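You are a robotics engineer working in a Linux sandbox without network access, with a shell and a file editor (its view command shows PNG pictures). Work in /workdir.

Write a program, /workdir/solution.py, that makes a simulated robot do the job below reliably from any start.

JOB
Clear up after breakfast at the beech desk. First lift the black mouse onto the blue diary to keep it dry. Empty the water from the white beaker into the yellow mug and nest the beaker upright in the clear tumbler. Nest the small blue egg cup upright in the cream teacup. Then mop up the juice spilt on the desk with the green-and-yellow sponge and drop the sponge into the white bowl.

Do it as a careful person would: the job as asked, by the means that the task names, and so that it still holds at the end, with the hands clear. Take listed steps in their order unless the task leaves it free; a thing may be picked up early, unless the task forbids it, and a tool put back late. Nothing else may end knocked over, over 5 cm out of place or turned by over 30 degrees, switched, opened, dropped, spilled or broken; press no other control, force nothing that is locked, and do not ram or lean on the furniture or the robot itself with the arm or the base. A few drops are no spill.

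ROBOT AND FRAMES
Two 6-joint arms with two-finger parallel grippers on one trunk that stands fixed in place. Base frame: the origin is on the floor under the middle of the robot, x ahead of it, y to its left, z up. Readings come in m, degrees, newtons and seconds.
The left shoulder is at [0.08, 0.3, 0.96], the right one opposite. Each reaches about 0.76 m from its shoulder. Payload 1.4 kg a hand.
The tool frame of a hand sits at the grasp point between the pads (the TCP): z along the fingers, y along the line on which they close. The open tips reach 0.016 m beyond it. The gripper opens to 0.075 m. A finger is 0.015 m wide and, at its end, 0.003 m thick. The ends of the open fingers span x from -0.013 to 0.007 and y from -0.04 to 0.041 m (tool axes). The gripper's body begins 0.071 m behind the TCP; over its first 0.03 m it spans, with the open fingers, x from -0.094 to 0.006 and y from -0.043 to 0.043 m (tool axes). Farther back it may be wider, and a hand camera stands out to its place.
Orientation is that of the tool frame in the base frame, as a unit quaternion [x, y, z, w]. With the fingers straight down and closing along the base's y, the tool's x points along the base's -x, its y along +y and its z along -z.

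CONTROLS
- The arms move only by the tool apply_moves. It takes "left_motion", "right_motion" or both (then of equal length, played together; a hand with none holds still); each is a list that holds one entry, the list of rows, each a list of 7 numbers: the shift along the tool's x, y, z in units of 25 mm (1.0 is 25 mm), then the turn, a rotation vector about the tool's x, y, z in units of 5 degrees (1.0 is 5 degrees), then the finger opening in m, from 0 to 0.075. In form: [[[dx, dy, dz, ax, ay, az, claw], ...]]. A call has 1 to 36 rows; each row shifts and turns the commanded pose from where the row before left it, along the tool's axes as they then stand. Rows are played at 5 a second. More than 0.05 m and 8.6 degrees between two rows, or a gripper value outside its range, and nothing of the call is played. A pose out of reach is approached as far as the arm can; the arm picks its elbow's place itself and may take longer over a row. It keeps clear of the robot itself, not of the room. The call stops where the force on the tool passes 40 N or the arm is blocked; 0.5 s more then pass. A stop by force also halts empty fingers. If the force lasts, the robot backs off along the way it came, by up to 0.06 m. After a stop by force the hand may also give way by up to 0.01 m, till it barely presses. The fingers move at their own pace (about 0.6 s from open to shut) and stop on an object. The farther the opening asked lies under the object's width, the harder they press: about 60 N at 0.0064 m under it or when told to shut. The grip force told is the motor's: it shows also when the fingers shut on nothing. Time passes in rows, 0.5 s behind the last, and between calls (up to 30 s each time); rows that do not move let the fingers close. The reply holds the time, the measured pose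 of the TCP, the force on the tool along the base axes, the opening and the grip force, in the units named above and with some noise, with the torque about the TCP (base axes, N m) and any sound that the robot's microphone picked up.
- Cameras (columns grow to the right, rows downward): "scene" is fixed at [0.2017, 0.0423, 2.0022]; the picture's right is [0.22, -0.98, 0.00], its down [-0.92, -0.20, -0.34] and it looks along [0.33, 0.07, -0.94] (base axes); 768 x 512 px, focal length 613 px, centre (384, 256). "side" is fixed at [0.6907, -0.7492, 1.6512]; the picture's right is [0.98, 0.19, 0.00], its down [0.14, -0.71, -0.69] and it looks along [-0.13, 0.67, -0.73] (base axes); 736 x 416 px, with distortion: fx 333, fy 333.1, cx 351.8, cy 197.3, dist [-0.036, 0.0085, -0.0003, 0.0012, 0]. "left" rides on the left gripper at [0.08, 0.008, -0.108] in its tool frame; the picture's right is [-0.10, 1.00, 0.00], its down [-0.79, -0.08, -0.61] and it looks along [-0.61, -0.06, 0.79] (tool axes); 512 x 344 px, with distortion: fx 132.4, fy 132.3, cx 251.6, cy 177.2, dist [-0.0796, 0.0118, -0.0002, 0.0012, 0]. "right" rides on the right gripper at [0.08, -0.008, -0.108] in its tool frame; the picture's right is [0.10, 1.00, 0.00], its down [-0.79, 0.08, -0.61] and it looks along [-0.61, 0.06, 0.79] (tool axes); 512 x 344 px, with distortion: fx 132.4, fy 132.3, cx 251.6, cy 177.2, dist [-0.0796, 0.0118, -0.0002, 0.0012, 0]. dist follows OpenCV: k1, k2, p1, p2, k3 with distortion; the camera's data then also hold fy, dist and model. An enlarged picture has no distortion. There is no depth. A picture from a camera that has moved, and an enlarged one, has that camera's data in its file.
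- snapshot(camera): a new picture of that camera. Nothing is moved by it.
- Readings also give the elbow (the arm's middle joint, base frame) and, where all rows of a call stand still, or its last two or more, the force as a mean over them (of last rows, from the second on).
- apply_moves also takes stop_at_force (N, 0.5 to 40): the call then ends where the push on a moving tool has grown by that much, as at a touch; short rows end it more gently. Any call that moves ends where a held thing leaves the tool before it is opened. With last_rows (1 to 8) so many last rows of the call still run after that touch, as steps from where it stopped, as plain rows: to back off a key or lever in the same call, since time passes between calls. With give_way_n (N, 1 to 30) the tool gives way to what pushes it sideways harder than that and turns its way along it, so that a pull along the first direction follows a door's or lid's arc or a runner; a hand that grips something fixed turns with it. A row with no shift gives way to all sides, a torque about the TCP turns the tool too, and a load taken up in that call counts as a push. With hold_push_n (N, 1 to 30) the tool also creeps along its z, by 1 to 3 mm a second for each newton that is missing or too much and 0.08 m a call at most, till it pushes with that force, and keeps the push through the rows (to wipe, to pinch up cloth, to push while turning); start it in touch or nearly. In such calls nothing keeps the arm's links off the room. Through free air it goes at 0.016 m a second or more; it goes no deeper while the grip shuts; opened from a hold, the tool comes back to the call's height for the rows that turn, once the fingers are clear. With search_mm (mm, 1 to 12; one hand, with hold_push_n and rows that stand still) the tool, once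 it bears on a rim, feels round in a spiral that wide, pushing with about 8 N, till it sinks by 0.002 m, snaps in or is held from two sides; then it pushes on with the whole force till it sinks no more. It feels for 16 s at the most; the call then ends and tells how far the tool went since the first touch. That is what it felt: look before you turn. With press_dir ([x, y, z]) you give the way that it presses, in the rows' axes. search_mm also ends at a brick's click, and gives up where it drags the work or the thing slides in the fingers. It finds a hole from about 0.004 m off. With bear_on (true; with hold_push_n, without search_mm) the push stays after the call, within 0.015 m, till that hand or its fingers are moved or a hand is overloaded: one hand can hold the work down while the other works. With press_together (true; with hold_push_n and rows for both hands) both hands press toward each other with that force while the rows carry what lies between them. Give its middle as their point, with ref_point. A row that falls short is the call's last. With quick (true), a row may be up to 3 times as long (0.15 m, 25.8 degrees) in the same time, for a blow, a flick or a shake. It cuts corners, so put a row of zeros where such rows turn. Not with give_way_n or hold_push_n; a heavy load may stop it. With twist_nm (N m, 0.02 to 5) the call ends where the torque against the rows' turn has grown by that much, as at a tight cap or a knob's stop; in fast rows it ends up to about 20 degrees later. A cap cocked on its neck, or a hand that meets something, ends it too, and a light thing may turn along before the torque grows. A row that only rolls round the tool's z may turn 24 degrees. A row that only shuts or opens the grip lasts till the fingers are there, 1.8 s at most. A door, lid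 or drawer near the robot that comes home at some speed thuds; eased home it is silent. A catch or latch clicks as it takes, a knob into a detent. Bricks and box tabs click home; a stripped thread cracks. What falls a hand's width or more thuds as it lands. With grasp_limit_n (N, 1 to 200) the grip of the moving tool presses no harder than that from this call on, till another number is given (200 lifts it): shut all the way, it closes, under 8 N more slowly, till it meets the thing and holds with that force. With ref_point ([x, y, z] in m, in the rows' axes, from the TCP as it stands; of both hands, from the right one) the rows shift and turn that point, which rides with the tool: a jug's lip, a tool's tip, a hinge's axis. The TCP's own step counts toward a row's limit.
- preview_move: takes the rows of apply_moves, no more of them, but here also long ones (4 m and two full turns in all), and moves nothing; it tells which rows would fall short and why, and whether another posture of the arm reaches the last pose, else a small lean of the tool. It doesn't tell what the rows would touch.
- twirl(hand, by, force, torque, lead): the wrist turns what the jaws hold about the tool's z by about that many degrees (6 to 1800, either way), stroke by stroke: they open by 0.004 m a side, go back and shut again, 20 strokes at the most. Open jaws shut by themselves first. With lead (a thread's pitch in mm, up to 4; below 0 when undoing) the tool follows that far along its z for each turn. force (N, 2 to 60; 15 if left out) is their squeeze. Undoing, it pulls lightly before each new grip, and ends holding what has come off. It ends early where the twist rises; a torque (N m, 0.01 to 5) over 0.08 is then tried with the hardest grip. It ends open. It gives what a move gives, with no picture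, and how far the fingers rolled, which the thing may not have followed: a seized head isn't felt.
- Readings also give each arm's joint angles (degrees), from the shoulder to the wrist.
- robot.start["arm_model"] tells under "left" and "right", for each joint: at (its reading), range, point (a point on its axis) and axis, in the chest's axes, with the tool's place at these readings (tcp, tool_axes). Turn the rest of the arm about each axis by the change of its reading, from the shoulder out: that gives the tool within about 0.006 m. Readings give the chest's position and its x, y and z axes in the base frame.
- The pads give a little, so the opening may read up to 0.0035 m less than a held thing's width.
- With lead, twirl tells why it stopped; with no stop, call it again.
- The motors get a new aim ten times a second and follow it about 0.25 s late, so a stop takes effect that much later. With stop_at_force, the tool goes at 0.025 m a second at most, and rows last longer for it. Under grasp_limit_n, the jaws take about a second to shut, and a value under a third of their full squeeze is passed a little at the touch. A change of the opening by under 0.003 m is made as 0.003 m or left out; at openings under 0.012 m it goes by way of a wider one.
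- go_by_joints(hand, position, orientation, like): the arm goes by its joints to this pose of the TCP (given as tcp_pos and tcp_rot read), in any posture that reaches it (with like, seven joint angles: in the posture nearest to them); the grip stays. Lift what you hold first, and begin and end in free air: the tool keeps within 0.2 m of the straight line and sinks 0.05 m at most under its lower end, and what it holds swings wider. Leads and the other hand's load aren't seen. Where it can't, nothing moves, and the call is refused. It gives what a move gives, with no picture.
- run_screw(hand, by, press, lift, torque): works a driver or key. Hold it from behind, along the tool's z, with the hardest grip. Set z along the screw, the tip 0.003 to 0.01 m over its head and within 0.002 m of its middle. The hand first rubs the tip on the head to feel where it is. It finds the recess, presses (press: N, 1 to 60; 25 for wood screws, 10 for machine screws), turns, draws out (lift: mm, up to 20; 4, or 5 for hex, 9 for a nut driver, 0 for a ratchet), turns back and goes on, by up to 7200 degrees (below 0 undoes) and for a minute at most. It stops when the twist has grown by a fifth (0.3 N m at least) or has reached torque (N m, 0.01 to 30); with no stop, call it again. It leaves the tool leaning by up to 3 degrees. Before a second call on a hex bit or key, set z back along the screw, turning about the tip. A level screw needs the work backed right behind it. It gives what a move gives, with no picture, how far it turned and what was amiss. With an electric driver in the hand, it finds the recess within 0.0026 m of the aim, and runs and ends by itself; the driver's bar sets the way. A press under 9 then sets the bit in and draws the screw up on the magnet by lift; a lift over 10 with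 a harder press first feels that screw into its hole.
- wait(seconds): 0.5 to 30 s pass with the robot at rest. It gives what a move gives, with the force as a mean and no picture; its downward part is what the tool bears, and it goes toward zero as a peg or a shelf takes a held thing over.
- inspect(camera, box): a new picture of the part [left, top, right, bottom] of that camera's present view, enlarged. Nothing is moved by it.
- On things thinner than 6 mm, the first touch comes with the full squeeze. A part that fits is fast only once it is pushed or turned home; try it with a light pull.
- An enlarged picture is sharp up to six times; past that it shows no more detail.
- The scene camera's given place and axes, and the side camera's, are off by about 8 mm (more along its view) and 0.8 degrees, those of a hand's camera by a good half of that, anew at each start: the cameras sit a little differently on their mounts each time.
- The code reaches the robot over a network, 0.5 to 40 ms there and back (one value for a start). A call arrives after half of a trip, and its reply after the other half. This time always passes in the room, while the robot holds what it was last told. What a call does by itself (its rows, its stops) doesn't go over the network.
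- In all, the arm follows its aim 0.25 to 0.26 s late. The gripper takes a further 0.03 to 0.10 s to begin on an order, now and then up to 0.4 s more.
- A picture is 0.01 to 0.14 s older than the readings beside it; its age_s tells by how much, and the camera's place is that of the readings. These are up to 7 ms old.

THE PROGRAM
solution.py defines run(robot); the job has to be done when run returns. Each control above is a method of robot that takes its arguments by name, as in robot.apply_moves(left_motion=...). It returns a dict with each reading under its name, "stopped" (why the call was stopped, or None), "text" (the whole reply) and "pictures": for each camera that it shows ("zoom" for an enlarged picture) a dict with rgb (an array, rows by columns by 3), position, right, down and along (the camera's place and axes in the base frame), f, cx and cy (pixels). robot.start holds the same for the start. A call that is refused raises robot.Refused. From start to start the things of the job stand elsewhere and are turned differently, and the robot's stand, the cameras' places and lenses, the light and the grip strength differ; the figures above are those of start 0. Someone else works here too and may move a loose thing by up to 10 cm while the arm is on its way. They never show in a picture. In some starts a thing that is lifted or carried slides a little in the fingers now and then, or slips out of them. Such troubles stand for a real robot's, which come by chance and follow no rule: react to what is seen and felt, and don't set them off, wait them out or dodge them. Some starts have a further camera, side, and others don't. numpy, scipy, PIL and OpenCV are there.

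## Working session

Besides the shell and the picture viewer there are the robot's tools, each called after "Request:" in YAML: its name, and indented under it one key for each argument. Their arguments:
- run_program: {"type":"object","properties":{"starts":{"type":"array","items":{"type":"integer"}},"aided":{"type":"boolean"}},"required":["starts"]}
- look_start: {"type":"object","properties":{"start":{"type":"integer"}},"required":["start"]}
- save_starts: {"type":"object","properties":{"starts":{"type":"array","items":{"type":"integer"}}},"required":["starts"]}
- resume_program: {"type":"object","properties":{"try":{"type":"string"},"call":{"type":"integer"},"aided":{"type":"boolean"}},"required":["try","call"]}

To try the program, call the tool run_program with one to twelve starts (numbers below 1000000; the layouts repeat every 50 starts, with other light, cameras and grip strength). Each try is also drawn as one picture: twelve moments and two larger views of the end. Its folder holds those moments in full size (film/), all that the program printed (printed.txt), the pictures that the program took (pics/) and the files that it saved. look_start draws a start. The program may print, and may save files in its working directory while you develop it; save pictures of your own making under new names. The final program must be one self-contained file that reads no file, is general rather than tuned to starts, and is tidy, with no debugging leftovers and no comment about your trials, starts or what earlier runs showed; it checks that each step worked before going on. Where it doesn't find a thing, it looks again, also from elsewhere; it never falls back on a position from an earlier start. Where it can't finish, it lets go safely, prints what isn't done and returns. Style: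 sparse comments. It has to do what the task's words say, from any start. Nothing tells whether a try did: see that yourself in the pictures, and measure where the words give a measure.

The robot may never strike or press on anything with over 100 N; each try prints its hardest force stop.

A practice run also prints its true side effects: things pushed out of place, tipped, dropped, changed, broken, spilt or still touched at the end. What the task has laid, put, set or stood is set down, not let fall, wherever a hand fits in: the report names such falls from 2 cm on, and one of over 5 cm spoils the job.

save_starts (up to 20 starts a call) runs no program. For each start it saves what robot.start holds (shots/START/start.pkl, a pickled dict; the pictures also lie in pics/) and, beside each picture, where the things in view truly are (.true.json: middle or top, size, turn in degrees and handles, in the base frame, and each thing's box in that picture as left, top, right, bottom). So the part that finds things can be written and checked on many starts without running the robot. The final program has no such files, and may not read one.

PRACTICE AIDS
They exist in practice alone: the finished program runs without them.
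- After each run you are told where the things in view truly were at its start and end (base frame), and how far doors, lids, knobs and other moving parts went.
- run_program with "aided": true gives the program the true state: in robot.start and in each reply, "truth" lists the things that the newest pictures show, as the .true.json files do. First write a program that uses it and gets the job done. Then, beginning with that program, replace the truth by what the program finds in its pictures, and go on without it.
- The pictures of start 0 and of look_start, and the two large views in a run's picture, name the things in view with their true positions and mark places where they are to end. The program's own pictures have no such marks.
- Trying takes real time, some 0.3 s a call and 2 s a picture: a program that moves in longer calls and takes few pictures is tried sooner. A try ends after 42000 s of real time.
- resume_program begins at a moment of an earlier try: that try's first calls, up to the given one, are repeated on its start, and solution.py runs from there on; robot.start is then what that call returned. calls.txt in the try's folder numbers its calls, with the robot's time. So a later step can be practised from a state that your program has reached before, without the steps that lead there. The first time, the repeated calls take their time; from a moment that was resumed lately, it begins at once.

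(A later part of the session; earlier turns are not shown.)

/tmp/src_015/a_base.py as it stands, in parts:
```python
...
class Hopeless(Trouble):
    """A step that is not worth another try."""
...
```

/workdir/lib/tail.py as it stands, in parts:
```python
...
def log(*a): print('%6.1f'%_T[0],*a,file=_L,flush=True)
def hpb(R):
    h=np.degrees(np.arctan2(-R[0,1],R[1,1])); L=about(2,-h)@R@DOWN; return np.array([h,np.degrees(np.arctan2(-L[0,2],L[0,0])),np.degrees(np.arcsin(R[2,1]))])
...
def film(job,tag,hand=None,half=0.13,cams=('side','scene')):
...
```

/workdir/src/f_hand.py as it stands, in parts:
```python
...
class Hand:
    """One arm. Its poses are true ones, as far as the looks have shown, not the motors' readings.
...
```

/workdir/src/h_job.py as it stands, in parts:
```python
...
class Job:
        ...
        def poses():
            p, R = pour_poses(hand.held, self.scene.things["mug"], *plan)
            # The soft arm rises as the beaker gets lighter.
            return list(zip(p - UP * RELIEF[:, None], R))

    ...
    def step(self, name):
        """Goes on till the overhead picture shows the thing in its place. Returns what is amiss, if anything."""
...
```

```bash
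cd /workdir && cat src/f_hand.py src/d_arm.py src/a_base.py
```

```text
# ---------------------------------------------------------------- moving a hand

PLAY = np.array([0.24, 0.72, 0.38, 0.3, 0.28, 0.22])
STRETCH_RATE = 0.5
WIDE_BOX, FINGER_BOX = [60, 0, 450, 262], [165, 130, 345, 250]


class Offsets:
    """Kalman filter of how far the hands truly lie from their readings, in the overhead picture's frame.

    The state holds that frame's own shift, turn and stretch, and for each arm the joints' offsets,
    their sag, the tool's offset and a rest that holds only near the last look.
    """

    FRAME = [0.015, 0.015, 0.001, 0.012, 0.003, 0.003, 0.002]
    JOINTS = [0.5, 1.4, 1.6, 2.0, 1.2, 1.4]
    SAG = [1.5, 1.5, 0.4]
    TOOL = [0.0015] * 3 + [0.006] * 3
    REST = [0.002] * 3 + [0.01] * 3

    def __init__(self):
        spreads = np.array(self.FRAME + 2 * (self.JOINTS + self.SAG + self.TOOL + self.REST))
        self.mean, self.cov = 0 * spreads, np.diag(spreads ** 2)
        self.last = {}

    def block(self, hand):
        first = 7 if hand.name == "left" else 28
        return np.r_[:7, first:first + 21]

    def features(self, hand, q):
        p, R, places, axes = hand.chain.forward(q)
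        joints = np.radians(np.concatenate([np.cross(axes, p[..., None, :] - places), axes], -1)).swapaxes(-1, -2)
        H = np.zeros(joints.shape[:-1] + (28,))
        x, y = p[..., 0] - 0.6, p[..., 1]
        H[..., :3, :3] = np.eye(3)
        H[..., 0, 3], H[..., 1, 3], H[..., 5, 3] = -y, x, 1
        H[..., 0, 4], H[..., 1, 5], H[..., 0, 6], H[..., 1, 6] = x, y, y, x
        H[..., 7:13] = joints
        load = np.stack([norm((places[..., 4, :] - hand.chain.base)[..., :2]) - 0.45] * 2 + [norm(R[..., :2, 2]) - 0.6], -1)
        H[..., 13:16] = joints[..., 1:4] * load[..., None, :]
        H[..., :3, 16:19] = H[..., 3:, 19:22] = R
        H[..., 22:] = np.eye(6)
        return H

    def at(self, hand, q):
        return self.features(hand, q) @ self.mean[self.block(hand)]

    def fade(self, hand, q):
        """Forgets the rest as the arm goes elsewhere. Returns the covariance of the offset there."""
        block = self.block(hand)
        keep, rest = 0.8 * np.exp(-norm(q - self.last.get(hand.name, q)) / 25), block[-6:]
        self.last[hand.name] = q
        self.mean[rest] *= keep
        self.cov[rest] *= keep
        self.cov[:, rest] *= keep
        self.cov[rest, rest] += (1 - keep ** 2) * np.square(self.REST)
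        H = self.features(hand, q)
        return H @ self.cov[np.ix_(block, block)] @ H.T

    def learn(self, hand, q, change, left):
        block, H = self.block(hand), self.features(hand, q)
        before = H @ self.cov[np.ix_(block, block)] @ H.T
        gain = self.cov[:, block] @ H.T @ np.linalg.inv(before)
        self.mean += gain @ change
        self.cov += gain @ (left - before) @ gain.T


def between(a, b, t):
    """Poses on the straight way from a to b."""
    t = np.asarray(t)[..., None]
    return a[0] + t * (b[0] - a[0]), a[1] @ turn(t * turn_of(a[1].T @ b[1]))


def way_length(a, b):
    """Length of the way between two poses, a turn counted by the arc of the hand's edge."""
    return float(max(norm(b[0] - a[0]), 0.3 * norm(turn_of(a[1].T @ b[1]))))


def surface_points(name):
    if name in PROFILES:
        profile = [point for part in PROFILES[name] for point in part]
        radii, heights = np.array(sorted(profile, key=lambda point: point[1])).T
        z = np.linspace(0, heights.max(), 7)
        return lathe(zip(np.interp(z, heights, radii), z), 12)
    piece = PIECES[name][0]
    return piece[np.linspace(0, len(piece) - 1, 67).astype(int)]


class Hand:
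    """One arm. Its poses are true ones, as far as the looks have shown, not the motors' readings.

    aim holds the commanded joints, rest where friction leaves them, and bias what the readings show beyond that.
    """

    def __init__(self, robot, name, offsets):
        self.robot, self.name, self.offsets = robot, name, offsets
        self.side = 1 if name == "left" else -1
        self.chain = Chain(robot.start, name)
        self.reading = robot.start
        self.opening = min(self.width, OPEN)
        self.mount = self.held = self.held_width = None
        self.restart()

    def restart(self):
        self.aim = self.rest = self.q
        self.bias, self.gain = np.zeros(6), 1.0

    @property
    def width(self):
        return float(self.reading[self.name + "_width"])

    @property
    def read(self):
        return np.array(self.reading[self.name + "_tcp_pos"]), Rotation.from_quat(self.reading[self.name + "_tcp_rot"]).as_matrix()

    @property
    def q(self):
        return self.chain.inverse(*self.read)[0]

    @property
    def pose(self):
        (p, R), offset = self.read, self.offsets.at(self, self.q)
        return p + offset[:3], turn(offset[3:]) @ R

    def carried(self, pose=None):
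        p, R = pose or self.pose
        return self.held.moved(p + R @ self.held.p, R @ self.held.R)

    def carried_at(self, pose):
        thing = self.carried(pose)
        return thing.p, thing.R

    def outward(self, p):
        return bearing(p - self.chain.base)

    def joints(self, p, R, bias=0.0):
        """Joints that bring the hand to true poses, and the degrees they have to spare."""
        shape = np.broadcast_shapes(p.shape[:-1], R.shape[:-2])
        p, R = np.broadcast_to(p, shape + (3,)).reshape(-1, 3), np.broadcast_to(R, shape + (3, 3)).reshape(-1, 3, 3).copy()
        q, spare = self.chain.inverse(p, R)
        near = spare > -12
        for _ in range(2 if near.any() else 0):
            offset = self.offsets.at(self, q[near]) + bias
            q[near], spare[near] = self.chain.inverse(p[near] - offset[:, :3], turn(-offset[:, 3:]) @ R[near])
        return q.reshape(shape + (6,)), spare.reshape(shape)

    def room(self, scene, p, R, width, held=None, touch=(), hollow=()):
        """For each pose, how far the fingers, the rest of the hand and its load keep from everything.

        The fingers may touch what is named in touch.
        """
        balls, fingers = hand_points(width, self.side)
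        points = p[:, None] + balls[:, :3] @ R.swapaxes(1, 2)
        ends = np.minimum(scene.gaps(points[:, :fingers], touch, hollow), 2 * scene.desk_gaps(points[:, :fingers]))
        body = np.minimum(scene.gaps(points[:, fingers:], (), hollow), scene.desk_gaps(points[:, fingers:]))
        rooms = [(ends - balls[:fingers, 3]).min(1), (body - balls[fingers:, 3]).min(1), np.ones(len(p))]
        if held:
            load = p[:, None] + (surface_points(held.name) @ held.R.T + held.p) @ R.swapaxes(1, 2)
            rooms[2] = np.minimum(scene.gaps(load, touch, hollow), scene.desk_gaps(load)).min(1)
        return np.array(rooms)

    def strain(self, scene, p, R, width, held=None, touch=(), hollow=(), wanted=(0.012, 0.025, 0.012)):
        """The cost of poses: it grows as room or reach gets scarce, and is huge where there is none."""
        shape = np.broadcast_shapes(p.shape[:-1], R.shape[:-2])
        p, R = np.broadcast_to(p, shape + (3,)).reshape(-1, 3), np.broadcast_to(R, shape + (3, 3)).reshape(-1, 3, 3)
        spare = self.joints(p, R)[1]
        cost = np.where(spare < 0, NO * (1 - spare), 4 * ramp(spare, 7, 0) ** 2)
        ok = spare >= 0
        if ok.any():
            rooms = self.room(scene, p[ok], R[ok], width, held, touch, hollow)
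            lack = np.maximum(1 - rooms / np.array(wanted)[:, None], 0)
            cost[ok] += np.sum(np.where(lack > 1, NO * lack, 8 * lack ** 3), 0)
        return cost.reshape(shape)

    def play(self, aims, **options):
        """Commands these joints, one row for each."""
        places, axes = self.chain.forward(np.array([self.aim, *aims]))[:2]
        rows = []
        for a, b in zip(zip(places, axes), zip(places[1:], axes[1:])):
            rotation = turn_of(a[1].T @ b[1])
            count = int(max(norm(b[0] - a[0]) / 0.049, np.degrees(norm(rotation)) / 8.5)) + 1
            for R in between(a, b, np.arange(count) / count)[1]:
                rows.append([*((b[0] - a[0]) @ R / 0.025 / count), *(np.degrees(rotation) / 5 / count), self.opening])
        for first in range(0, len(rows), 36):
            motion = {self.name + "_motion": [np.array(rows[first:first + 36]).tolist()]}
            self.reading = self.robot.apply_moves(**motion, **options)
            if self.reading["stopped"] or "out of reach" in self.reading["text"]:
                self.restart()
                raise Trouble("the %s hand was stopped: %s" % (self.name, self.reading["stopped"] or "out of reach"))
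        for self.aim in aims:
            self.rest = np.clip(self.rest, self.aim - PLAY, self.aim + PLAY)
        if self.held and self.width < 0.55 * self.held_width:
            raise Trouble("the %s has slipped out" % self.held.name)

    def way(self, poses, speed):
        """Joints, one set for each row, along the poses. It starts and ends gently, and is slow near full stretch."""
        (p, R), offset = self.chain.forward(self.rest)[:2], self.offsets.at(self, self.rest) + self.bias
        poses = [(p + offset[:3], turn(offset[3:]) @ R), *poses]
        legs = [between(a, b, np.arange(1, 21) / 20) for a, b in zip(poses, poses[1:])]
        q = self.joints(*(np.concatenate(part) for part in zip(*legs)), self.bias)[0]
        q = np.r_[[self.rest], np.clip(q, self.chain.low + PLAY, self.chain.high - PLAY)]
        seconds = np.repeat([way_length(a, b) / 20 / speed for a, b in zip(poses, poses[1:])], 20)
        stretch = 1 / np.sin(np.radians(np.maximum(q[:, 2], 15) / 2))
        clock = np.r_[0, np.cumsum(np.maximum(seconds, np.abs(np.diff(stretch)) / STRETCH_RATE) + 1e-6)] / 0.2
        ease = min(clock[-1], 3)
        count = max(int(np.ceil(clock[-1] + ease)), 3)
        pace = np.minimum(np.minimum(np.arange(1, count + 1), np.arange(count, 0, -1)), ease + 1)
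        return np.stack([np.interp(np.cumsum(pace) / pace.sum() * clock[-1], clock, joint) for joint in q.T], 1)

    def move(self, *poses, speed=0.15, pressing=False):
        """Goes through the poses, with the joints' play taken up ahead."""
        lead, before, aims = self.aim - self.rest, self.rest, []
        for q in self.way(poses, speed):
            lead = np.clip(lead + np.clip(8 * (q - before), -PLAY, PLAY), -PLAY, PLAY)
            aims.append(q + lead)
            before = q
        self.play(aims)
        if not pressing:
            (p, R), (read_p, read_R) = self.chain.forward(self.rest)[:2], self.read
            news = np.r_[read_p - p, turn_of(read_R @ R.T)] - self.bias
            self.bias = self.bias + news * (0.8 if norm(news[:3]) > 0.009 else self.gain)
            self.gain = max(self.gain / (1 + self.gain), 0.35)

    def rise(self, height, speed=0.1):
        p, R = self.pose
        self.move((p + UP * height, R), speed=speed)

    def grip(self, opening, **options):
        """Moves the fingers, with the joints eased so that the hand does not creep meanwhile."""
        self.play([(self.aim + self.rest) / 2, self.rest])
        self.opening, self.gain = float(np.clip(opening, 0, OPEN)), 0.6
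        self.play([self.rest] * 2, **options)

    def lowest(self, R, held):
        """How far the hand and its load reach below the TCP."""
        balls = hand_points(OPEN, self.side)[0]
        points = np.r_[balls[:, :3], surface_points(held.name) @ held.R.T + held.p] if held else balls[:, :3]
        return float(np.max(-points @ R[2]))

    def route(self, scene, start, goal, width, held=None, margin=0.02):
        """The cheapest of several ways over the things between two poses, and its cost."""
        best = None
        over_all = DESK + 0.115 + max(self.lowest(start[1], held), self.lowest(goal[1], held))
        for height in (0, *(DESK + np.arange(0.08, 0.27, 0.02))):
            for back in (0, 0.04, 0.09):
                if 0 < height < min(start[0][2], goal[0][2]):
                    continue
                corners = [(p + UP * max(height - p[2], 0) - back * level(self.outward(p)), R) for p, R in (start, goal)]
                poses = [start, *corners, goal]
                lengths = [way_length(a, b) for a, b in zip(poses, poses[1:])]
                cost = 8 * sum(lengths) + 25 * lengths[1] * ramp(over_all - min(p[2] for p, _ in corners), 0, 0.06)
                if best and cost > best[1]:
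                    continue
                legs = [between(a, b, (np.arange(n) + 0.5) / n) for a, b, n in
                        zip(poses, poses[1:], (int(length / 0.02) + 1 for length in lengths)) if way_length(a, b) > 1e-4]
                if legs:
                    p, R = (np.concatenate(part) for part in zip(*legs))
                    cost += 0.4 * self.strain(scene, p, R, width, held, wanted=(margin, margin + 0.01, margin)).sum()
                if not best or cost < best[1]:
                    best = poses[1:], cost
        return best

    def free_route(self, scene, goal, must=False):
        poses, cost = self.route(scene, self.pose, goal, self.width, self.held)
        if cost > NO and not must:
            raise Trouble("no free way for the %s hand" % self.name)
        return poses

    def travel(self, scene, goal, speed, must=False):
        self.move(*self.free_route(scene, goal, must), speed=speed)


# ---------------------------------------------------------------- the arm's geometry

DOWN = np.diag([-1.0, 1.0, -1.0])
OPEN = 0.075
NO = 1000.0


def tool(heading, pitch, bank=0.0):
    """Tool axes: fingers leaning by pitch toward heading, the closing line tilted by bank."""
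    heading, pitch, bank = np.broadcast_arrays(heading, pitch, bank)
    return about(2, heading) @ about(0, bank) @ about(1, -pitch) @ DOWN


class Chain:
    """Closed-form kinematics. Joints: heading, shoulder, elbow, wrist pitch, wrist yaw, roll."""

    def __init__(self, start, hand):
        model = start["arm_model"][hand]
        point = np.array(model["point"]) + start["chest position"]
        axis = unit(model["axis"])
        R = Rotation.from_matrix(np.array(model["tool_axes"]).T).as_matrix()
        tcp = np.array(model["tcp"]) + start["chest position"]
        wrist = point[6] + axis[6] * ((point[5] - point[6]) @ axis[6])
        self.base = point[0] * [1, 1, 0]
        self.wrist = R.T @ (wrist - tcp)
        flat = about(2, -bearing(wrist - self.base))
        shoulder, elbow, hinge, wrist = ((np.array([point[1], point[3], point[4], wrist]) - self.base) @ flat.T)[:, ::2]
        self.shoulder = shoulder
        self.upper, self.fore, self.neck = norm(elbow - shoulder), norm(hinge - elbow), norm(wrist - hinge)
        z = flat @ R[:, 2]
        now = np.cumsum(np.array(model["at"])[[1, 3, 4]])
        self.zero = now + [bearing(elbow - shoulder), bearing(hinge - elbow), bearing([-z[2], z[0]])]
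        limits = np.array(model["range"], float)[[0, 1, 3, 4, 5, 6]]
        limits[0], limits[1, 0] = (-80, 80), -45
        limits[4] -= limits[4].mean()
        self.low, self.high = limits.T

    def forward(self, q):
        """TCP, tool axes, and the joints' places and axes."""
        q = np.asarray(q, float)
        angle = np.radians(self.zero - np.cumsum(q[..., 1:4], -1))[..., None]
        out = level(q[..., 0])
        side = np.cross(UP, out)
        shoulder = self.base + out * self.shoulder[0] + UP * self.shoulder[1]
        elbow = shoulder + self.upper * (out * np.cos(angle[..., 0, :]) + UP * np.sin(angle[..., 0, :]))
        hinge = elbow + self.fore * (out * np.cos(angle[..., 1, :]) + UP * np.sin(angle[..., 1, :]))
        neck = out * np.sin(angle[..., 2, :]) - UP * np.cos(angle[..., 2, :])
        wrist = hinge + self.neck * neck
        R = (about(2, q[..., 0]) @ about(1, -np.degrees(angle[..., 2, 0])) @ about(0, q[..., 4])
             @ DOWN @ about(2, q[..., 5]))
        places = np.stack([self.base + 0 * out, shoulder, elbow, hinge, wrist, wrist], -2)
        axes = np.stack([UP + 0 * out, side, side, side, np.cross(neck, side), R[..., 2]], -2)
        return wrist - R @ self.wrist, R, places, axes

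    def inverse(self, p, R):
        """Joints for a pose, and how many degrees they keep from their ends (below zero: out of reach)."""
        wrist = p + R @ self.wrist - self.base
        heading = np.degrees(np.arctan2(wrist[..., 1], wrist[..., 0]))
        local = about(2, -heading) @ R
        pitch = np.arctan2(local[..., 0, 2], -local[..., 2, 2])
        yaw = np.degrees(np.arcsin(np.clip(local[..., 1, 2], -1, 1)))
        roll = np.degrees(np.arctan2(local[..., 1, 0], local[..., 1, 1]))
        x = norm(wrist[..., :2]) - self.neck * np.sin(pitch) - self.shoulder[0]
        z = wrist[..., 2] + self.neck * np.cos(pitch) - self.shoulder[1]
        span = np.hypot(x, z)
        bend = np.arccos(np.clip((span ** 2 - self.upper ** 2 - self.fore ** 2) / (2 * self.upper * self.fore), -1, 1))
        upper = np.arctan2(z, x) + np.arctan2(self.fore * np.sin(bend), self.upper + self.fore * np.cos(bend))
        sums = self.zero - np.degrees(np.stack([upper, upper - bend, pitch], -1))
        q = np.concatenate([heading[..., None], np.diff(sums, axis=-1, prepend=0), yaw[..., None], roll[..., None]], -1)
        spare = np.minimum(q - self.low, self.high - q).min(-1)
        return q, np.minimum(spare, (self.upper + self.fore - 0.011 - span) * 215)


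@functools.lru_cache(64)
def hand_points(width, camera_side):
    """Balls (x, y, z, radius) that fill the hand, in tool axes, and how many of them are the fingers'."""
    fingers, rest = [], []
    for side in (-1, 1):
        for z, far, thick in ((0.0145, -0.008, 0.003), (0.008, -0.015, 0.004), (0.0, -0.022, 0.005),
                              (-0.01, -0.029, 0.008), (-0.022, -0.038, 0.012), (-0.034, -0.05, 0.018),
                              (-0.046, -0.066, 0.024)):
            r = thick / 2
            fingers += [[x, side * (width / 2 + r), z, r] for x in np.linspace(0.006 - r, far + r, 3 if z > -0.03 else 4)]
        rest += [[x, side * (width / 2 + y), -0.062, 0.01] for x in np.linspace(-0.085, -0.003, 6) for y in (0.008, 0.022)]
    rest += [[x, y, -0.086, 0.015] for x in np.linspace(-0.08, -0.008, 4) for y in (-0.029, 0, 0.029)]
    rest += [[-0.044, 0, z, 0.031] for z in (-0.115, -0.14)] + [[-0.044, 0, -0.175, 0.042], [-0.083, 0, -0.113, 0.022]]
    rest += [[x, camera_side * 0.008 * (x + 0.044) / 0.13, -0.12, 0.008] for x in np.linspace(-0.005, 0.07, 6)]
    rest += [[0.087, camera_side * 0.009, -0.118, 0.018]]
    return np.array(fingers + rest), len(fingers)


def hand_blocks(width):
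    """Convex blocks that cover what the hand hides from its own camera."""
    blocks = [np.array([[x, y, z] for x in (-0.094, 0.008) for y in (-0.07, 0.07) for z in (-0.056, -0.1)])]
    for side in (-1, 1):
        levels = ((0.017, -0.011, 0.004), (0.0, -0.025, 0.007), (-0.06, -0.09, 0.032))
        blocks.append(np.array([[x, side * (width / 2 + y), z] for z, far, thick in levels
                                for x in (far, 0.007) for y in (-0.001, thick)]))
    return blocks


def tool_view(picture, p, R):
    """A hand camera's picture with the camera's place in tool axes."""
    view = View(picture)
    view.p, view.R = R.T @ (view.p - p), R.T @ view.R
    return view


def mount_error(view, width):
    """Where the hand camera sits against its given place, from the fingertips in its picture."""
    fingers = [Thing("finger" + sign, [0, float(sign + "0.5") * width, 0]) for sign in "-+"]
    given = view.p.copy()
    spread = np.diag(np.r_[[0.004] * 3, [0.004] * 3] ** 2)
    start = search(view, fingers, spread, np.zeros(3))
    share, _ = fit(view, fingers, {}, spread, np.zeros(3), start=start)
    return view.p - given, min(share.get(f.name, (0, 0))[0] for f in fingers)
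"""Clears the breakfast desk: mouse onto diary, water into mug, cups nested, juice mopped up."""
import contextlib
import copy
import functools
import itertools

import cv2
import numpy as np
from scipy.spatial.transform import Rotation

DESK = 0.79
UP = np.array([0.0, 0.0, 1.0])


class Trouble(Exception):
    """A step did not work out and cannot go on as planned."""


class Hopeless(Trouble):
    """A step that is not worth another try."""


def unit(v):
    v = np.asarray(v, float)
    return v / (np.linalg.norm(v, axis=-1, keepdims=True) + 1e-12)


def norm(v):
    return np.linalg.norm(v, axis=-1)


def turn(vector):
    return Rotation.from_rotvec(vector).as_matrix()


def turn_of(matrix):
    return Rotation.from_matrix(matrix).as_rotvec()


def about(axis, degrees):
    a, i, j = np.radians(degrees), (axis + 1) % 3, (axis + 2) % 3
    R = np.zeros(np.shape(a) + (3, 3))
    R[..., axis, axis] = 1
    R[..., i, i] = R[..., j, j] = np.cos(a)
    R[..., j, i], R[..., i, j] = np.sin(a), -np.sin(a)
    return R


def level(degrees):
    a = np.radians(degrees)
    return np.stack([np.cos(a), np.sin(a), 0 * a], -1)


def bearing(v):
    return float(np.degrees(np.arctan2(v[1], v[0])))


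def wrap(degrees, period=360):
    return (degrees + period / 2) % period - period / 2


def ramp(x, low, high):
    return np.clip((x - low) / (high - low), 0, 1)
```

```bash
cd /workdir && cat lib/tail.py; cat tools/brief.sh; cat tools/nudges.py; cat tools/after.py; cat exp/e5.py; cat build.py
```

```text
# ===== dev harness =====
import pickle, time, traceback, sys, os
np.set_printoptions(precision=1,suppress=True,linewidth=200)
_L=open('log.txt','w'); _N=[0]; _T=[0.]
def log(*a): print('%6.1f'%_T[0],*a,file=_L,flush=True)
def hpb(R):
    h=np.degrees(np.arctan2(-R[0,1],R[1,1])); L=about(2,-h)@R@DOWN; return np.array([h,np.degrees(np.arctan2(-L[0,2],L[0,0])),np.degrees(np.arcsin(R[2,1]))])
def _draw(view,things):
    img=np.clip(view.rgb*1.3,0,255).astype(np.uint8)[...,::-1].copy(); img[view.hidden>.5,0]=np.minimum(img[view.hidden>.5,0].astype(int)+40,255)
    for t in things:
        P=tumbler_lines(view,t)[0] if t.name=='tumbler' else outline(view,t)[0]
        for u in view.project(P): cv2.circle(img,tuple(np.round(u*4).astype(int)),3,(255,0,255),-1,shift=2)
    return img
_ag=agreement; _last=[]
def agreement(view,things,only=None):
    r=_ag(view,things,only)
    if only is None and view.size[0]<900: _last.append((_draw(view,things),r))
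    return r
def _wrap(cls,name,before=None,after=None):
    f=getattr(cls,name)
    def g(self,*a,**k):
        st=before(self,*a,**k) if before else None
        try: r=f(self,*a,**k); return r
        finally:
            if after: after(self,st,*a,**k)
    setattr(cls,name,g)
def _lb(job,hand,focus=None,*a,**k): _last.clear(); return hand.pose,(job.scene.things[focus].p if focus in job.scene.things else None),hand.held
def _la(job,st,hand,focus=None,*a,**k):
    _N[0]+=1; (p0,R0),f0,h0=st; p,R=hand.pose
    if _last: cv2.imwrite('look%03d.jpg'%_N[0],np.minimum(_last[0][0],_last[-1][0])//2+np.maximum(_last[0][0],_last[-1][0])//2 if len(_last)>1 else _last[0][0])
    s='look%03d %s d%s r%s'%(_N[0],hand.name[0],(p-p0)*1000,np.degrees(turn_of(R@R0.T)))
    if f0 is not None and focus in job.scene.things: s+=' f%s'%((job.scene.things[focus].p-f0)[:2]*1000)
    if h0 is not None and hand.held: 
        o=lambda h:h.p-h.R[:,2]*(h.p@h.R[:,2]); s+=' held%s%s w%.1f'%(-(hand.held.R.T@hand.held.p)*1000,np.degrees(turn_of(hand.held.R@h0.R.T)),hand.width*1000)
    log(s,' '.join('%s:%.2f/%d'%(n[:3],a,b) for _,r in _last for n,(a,b) in r.items() if b>15))
_wrap(Job,'look',_lb,_la)
def _ma(hand,st,*poses,**k):
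    p,R=hand.pose; log('  move',hand.name[0],len(poses),poses[-1][0]*1000,hpb(poses[-1][1]),'err',(p-poses[-1][0])*1000,'%.1f'%np.degrees(norm(turn_of(R.T@poses[-1][1]))),'F',np.array(hand.reading[hand.name+'_contact_force']))
_wrap(Hand,'move',None,_ma)
_wrap(Hand,'grip',None,lambda h,st,o,*a,**k:log('  grip',h.name[0],'%.1f -> %.1f F %.1f'%(o*1000,h.width*1000,h.reading[h.name+'_gripper_force'])))
def _sa(job,st):
    _N[0]+=1; sc=job.scene
    if sc.view is None: return
    im=_draw(sc.view,list(sc.things.values()))
    if job.wet is not None:
        for u in sc.view.project(job.wet): im[int(round(u[1])),int(round(u[0]))]=(255,255,0)
    cv2.imwrite('survey%03d.jpg'%_N[0],im)
    log('survey%03d'%_N[0],list(sc.hosts),'wet',None if job.wet is None else len(job.wet),'missing',[n for n in NAMES if n not in sc.things],' '.join('%s(%.0f,%.0f%s)'%(n[:3],*t.p[:2]*1000,'' if n in CUPS else ',%.0f'%t.yaw) for n,t in sc.things.items()))
_wrap(Job,'survey',None,_sa)
for _n in ('nudge','grasp','put','pour','mop','set_aside','wipe'): _wrap(Job,_n,lambda j,h,*a,_n=_n,**k:log('==',_n,h.name,a[0] if a and isinstance(a[0],str) else getattr(a[0],'name','') if a else ''))
_ti=Trouble.__init__
def _tinit(self,*a): log('!! Trouble',*a); _ti(self,*a)
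Trouble.__init__=_tinit
class Spy:
    def __init__(s,r): s.r=r; s.start=r.start; s.Refused=r.Refused; s.pics=[]; s.moves=[]; s.cost={}
    def __getattr__(s,n):
        f=getattr(s.r,n)
        def g(**k):
            t0=time.time(); r=f(**k); c=s.cost.setdefault(n+k.get('camera','')[:1],[0,0]); c[0]+=1; c[1]+=int(time.time()-t0+.5)
            if n not in('inspect','preview_move'): s.moves.append((n,k,{a:b for a,b in r.items() if a not in('pictures','truth')}))
            _T[0]=r.get('time',_T[0]) or _T[0]
            if n in('inspect','snapshot'): s.pics.append((_T[0],_N[0]+1,k,r['pictures'],r.get('truth')))
            for key in r:
                if 'sound' in key and r[key]: log('SOUND',r[key])
            return r
        return g
def film(job,tag,hand=None,half=0.13,cams=('side','scene')):
    "outside views of the hand"
    p=hand.pose[0] if hand is not None and not isinstance(hand,np.ndarray) else hand
    for c in cams:
        if c in job.robot.start['pictures']:
            v=View(job.robot.start['pictures'][c]); u=v.project(p); d=half*v.f/v.depth(p)
            box=np.clip(np.r_[u-d,u+d],0,np.r_[v.size,v.size]-1)
            try: cv2.imwrite('film_%s_%s.jpg'%(tag,c),job.zoom(c,box)['rgb'][...,::-1])
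            except Exception as e: log('film',e)
EXTRA
def run(robot):
    spy=Spy(robot); t0=time.time()
    try: main(Job(spy))
    except Exception: log(traceback.format_exc()); print(traceback.format_exc()[-600:])
    finally: pickle.dump([p for p in spy.pics if p[2]['camera']!='side'],open('pics.pkl','wb')); pickle.dump((spy.moves,{a:b for a,b in robot.start.items() if a!='pictures'}),open('moves.pkl','wb')); log(spy.cost); print('sim %.0f real %.0f'%(_T[0],time.time()-t0))
for r in "$@"; do echo "--- $r"; awk '/==|!!|SOUND|Error|Traceback/{sub(/^ +/,""); printf "%s; ", substr($0,1,70)} /grip . 0.0/{printf "w%s; ",$6} / survey/{match($0,/wet [A-Za-z0-9]+ missing \[[^]]*\]/); s=substr($0,RSTART,RLENGTH); sub(/ missing \[\]/,"",s); printf "[%s %s]\n",$2,s}' $r/log.txt | sed 's/== //g; s/survey/s/'; done
import re,sys,glob
for run in sys.argv[1:]:
    L=open(run+'/log.txt').read().split('\n'); last=None
    for i,l in enumerate(L):
        if ' survey' in l: last=l
        m=re.search(r'== nudge \w+ (\w+)',l)
        if m:
            n=m.group(1)[:3]; j=next((k for k in range(i+1,len(L)) if ' survey' in L[k]),None)
            if j is None: continue
            mv=[x for x in L[i:j] if 'move' in x]; k=next((k for k,x in enumerate(mv) if re.search(r'move . 8 ',x)),None)
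            g=lambda s:(re.search(n+r'\(([^)]*)\)',s) or [0,'?'])[1]
            f=lambda s:re.sub(r' +',' ',re.search(r'\[.*',s)[0])
            print(run[5:],n,g(last),'->',g(L[j]), '' if k is None else '| %s | %s'%(f(mv[k-1]).split(' F')[0],f(mv[k]).split(' F')[0]))
"crop of the last overhead tiles around mug/tumbler/puddle: python3 tools/after.py runs..."
import sys,re; sys.path.insert(0,'/workdir/lib')
from dev import *
ims=[]
for run in sys.argv[1:]:
    pics=pickle.load(open(run+'/pics.pkl','rb'))
    k=max(i for i,p in enumerate(pics) if 'scene' in p[3])
    views=[View(pics[k][3]['scene'])]+[View(p[3]['zoom']) for p in pics[k+1:] if p[2]['camera']=='scene']
    v=plan_view(views); L=[l for l in open(run+'/log.txt') if ' survey' in l][-1]
    m=np.array(re.search(r'mug\((-?\d+),(-?\d+)',L).groups()+(790,),float)/1000
    u=int(v.project(m)[0]); im=np.clip(v.raw*1.35,0,255).astype(np.uint8)[130:450,max(u-340,0):max(u-340,0)+560,::-1].copy()
    cv2.putText(im,run[5:],(3,15),0,0.5,(0,255,255)); ims.append(cv2.resize(im,None,fx=1.25,fy=1.25,interpolation=cv2.INTER_CUBIC))
ims+=[ims[0]*0]*(len(ims)%2)
cv2.imwrite('view/a.png',np.vstack([np.hstack(ims[i:i+2]) for i in range(0,len(ims),2)]))
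def main(job):
    import re
    global LIP_SHORT,LIP_HIGH
    v=None
    seed=job.robot.start['left_tcp_pos']; log(os.getcwd(),sys.argv)
    m=re.search(r'start(\d+)',os.getcwd()); v=int(m[1])//50 if m else 0
    speed=(0.04,0.075,0.04,0.06)[v]
    if v in(1,2): LIP_SHORT=np.array([0.05,0.032,0.022,0.022,0.022,0.021,0.02,0.018]); LIP_HIGH=np.array([0.035,0.05,0.042,0.028,0.02,0.014,0.011,0.01])
    if v==3: LIP_SHORT=np.array([0.05,0.03,0.017,0.008,0.003,0.002,0.002,0.002]); LIP_HIGH=np.array([0.035,0.05,0.048,0.04,0.028,0.018,0.012,0.01])
    log('variant',v); print('variant',v)
    mv=Hand.move
    def move(h,*poses,**k):
        if k.get('speed')==0.075 and len(poses)==6:
            mv(h,*poses[:3],speed=speed); film(job,'60',job.scene.things['mug'].top,0.1); mv(h,*poses[3:],speed=speed); film(job,'106',job.scene.things['mug'].top,0.1)
        else: mv(h,*poses,**k)
    Hand.move=move
    job.survey(); hand=job.take('beaker',job.effort)
    cost,plan=pouring(hand,job.scene,hand.held,job.need('mug')); log(cost,plan); job.pour(hand,plan); job.survey()
import sys,glob
src=''.join(open(f).read() for f in sorted(glob.glob('/workdir/src/*.py')))
if len(sys.argv)>1:
    extra=open(sys.argv[1]).read() if sys.argv[1]!='dev' else 'def main(job): job.run()\n'
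    src+=open('/workdir/lib/tail.py').read().replace('EXTRA\n',extra)
open('/workdir/solution.py','w').write(src); compile(src,'s','exec')
```

```bash
cd /workdir && cat > exp/e6.py <<'EOF'
def main(job):
    n=[0]; nd=Job.nudge
    def nudge(j,hand,name,opening,poses):
        n[0]+=1
        if n[0]>3: raise Hopeless('enough')
        t=j.scene.things[name]; log('plan nudge',len(poses),'from',poses[0][0]*1000,'to',poses[-1][0]*1000,hpb(poses[0][1]))
        rise=Hand.rise
        def r(h,*a,**k):
            film(j,'n%d'%n[0],t.p,0.13); Hand.rise=rise; return rise(h,*a,**k)
        Hand.rise=r
        try: return nd(j,hand,name,opening,poses)
        finally: Hand.rise=rise
    Job.nudge=nudge
    print(job.step('mouse'))
EOF
python3 build.py exp/e6.py
```

```text
(no output)
```

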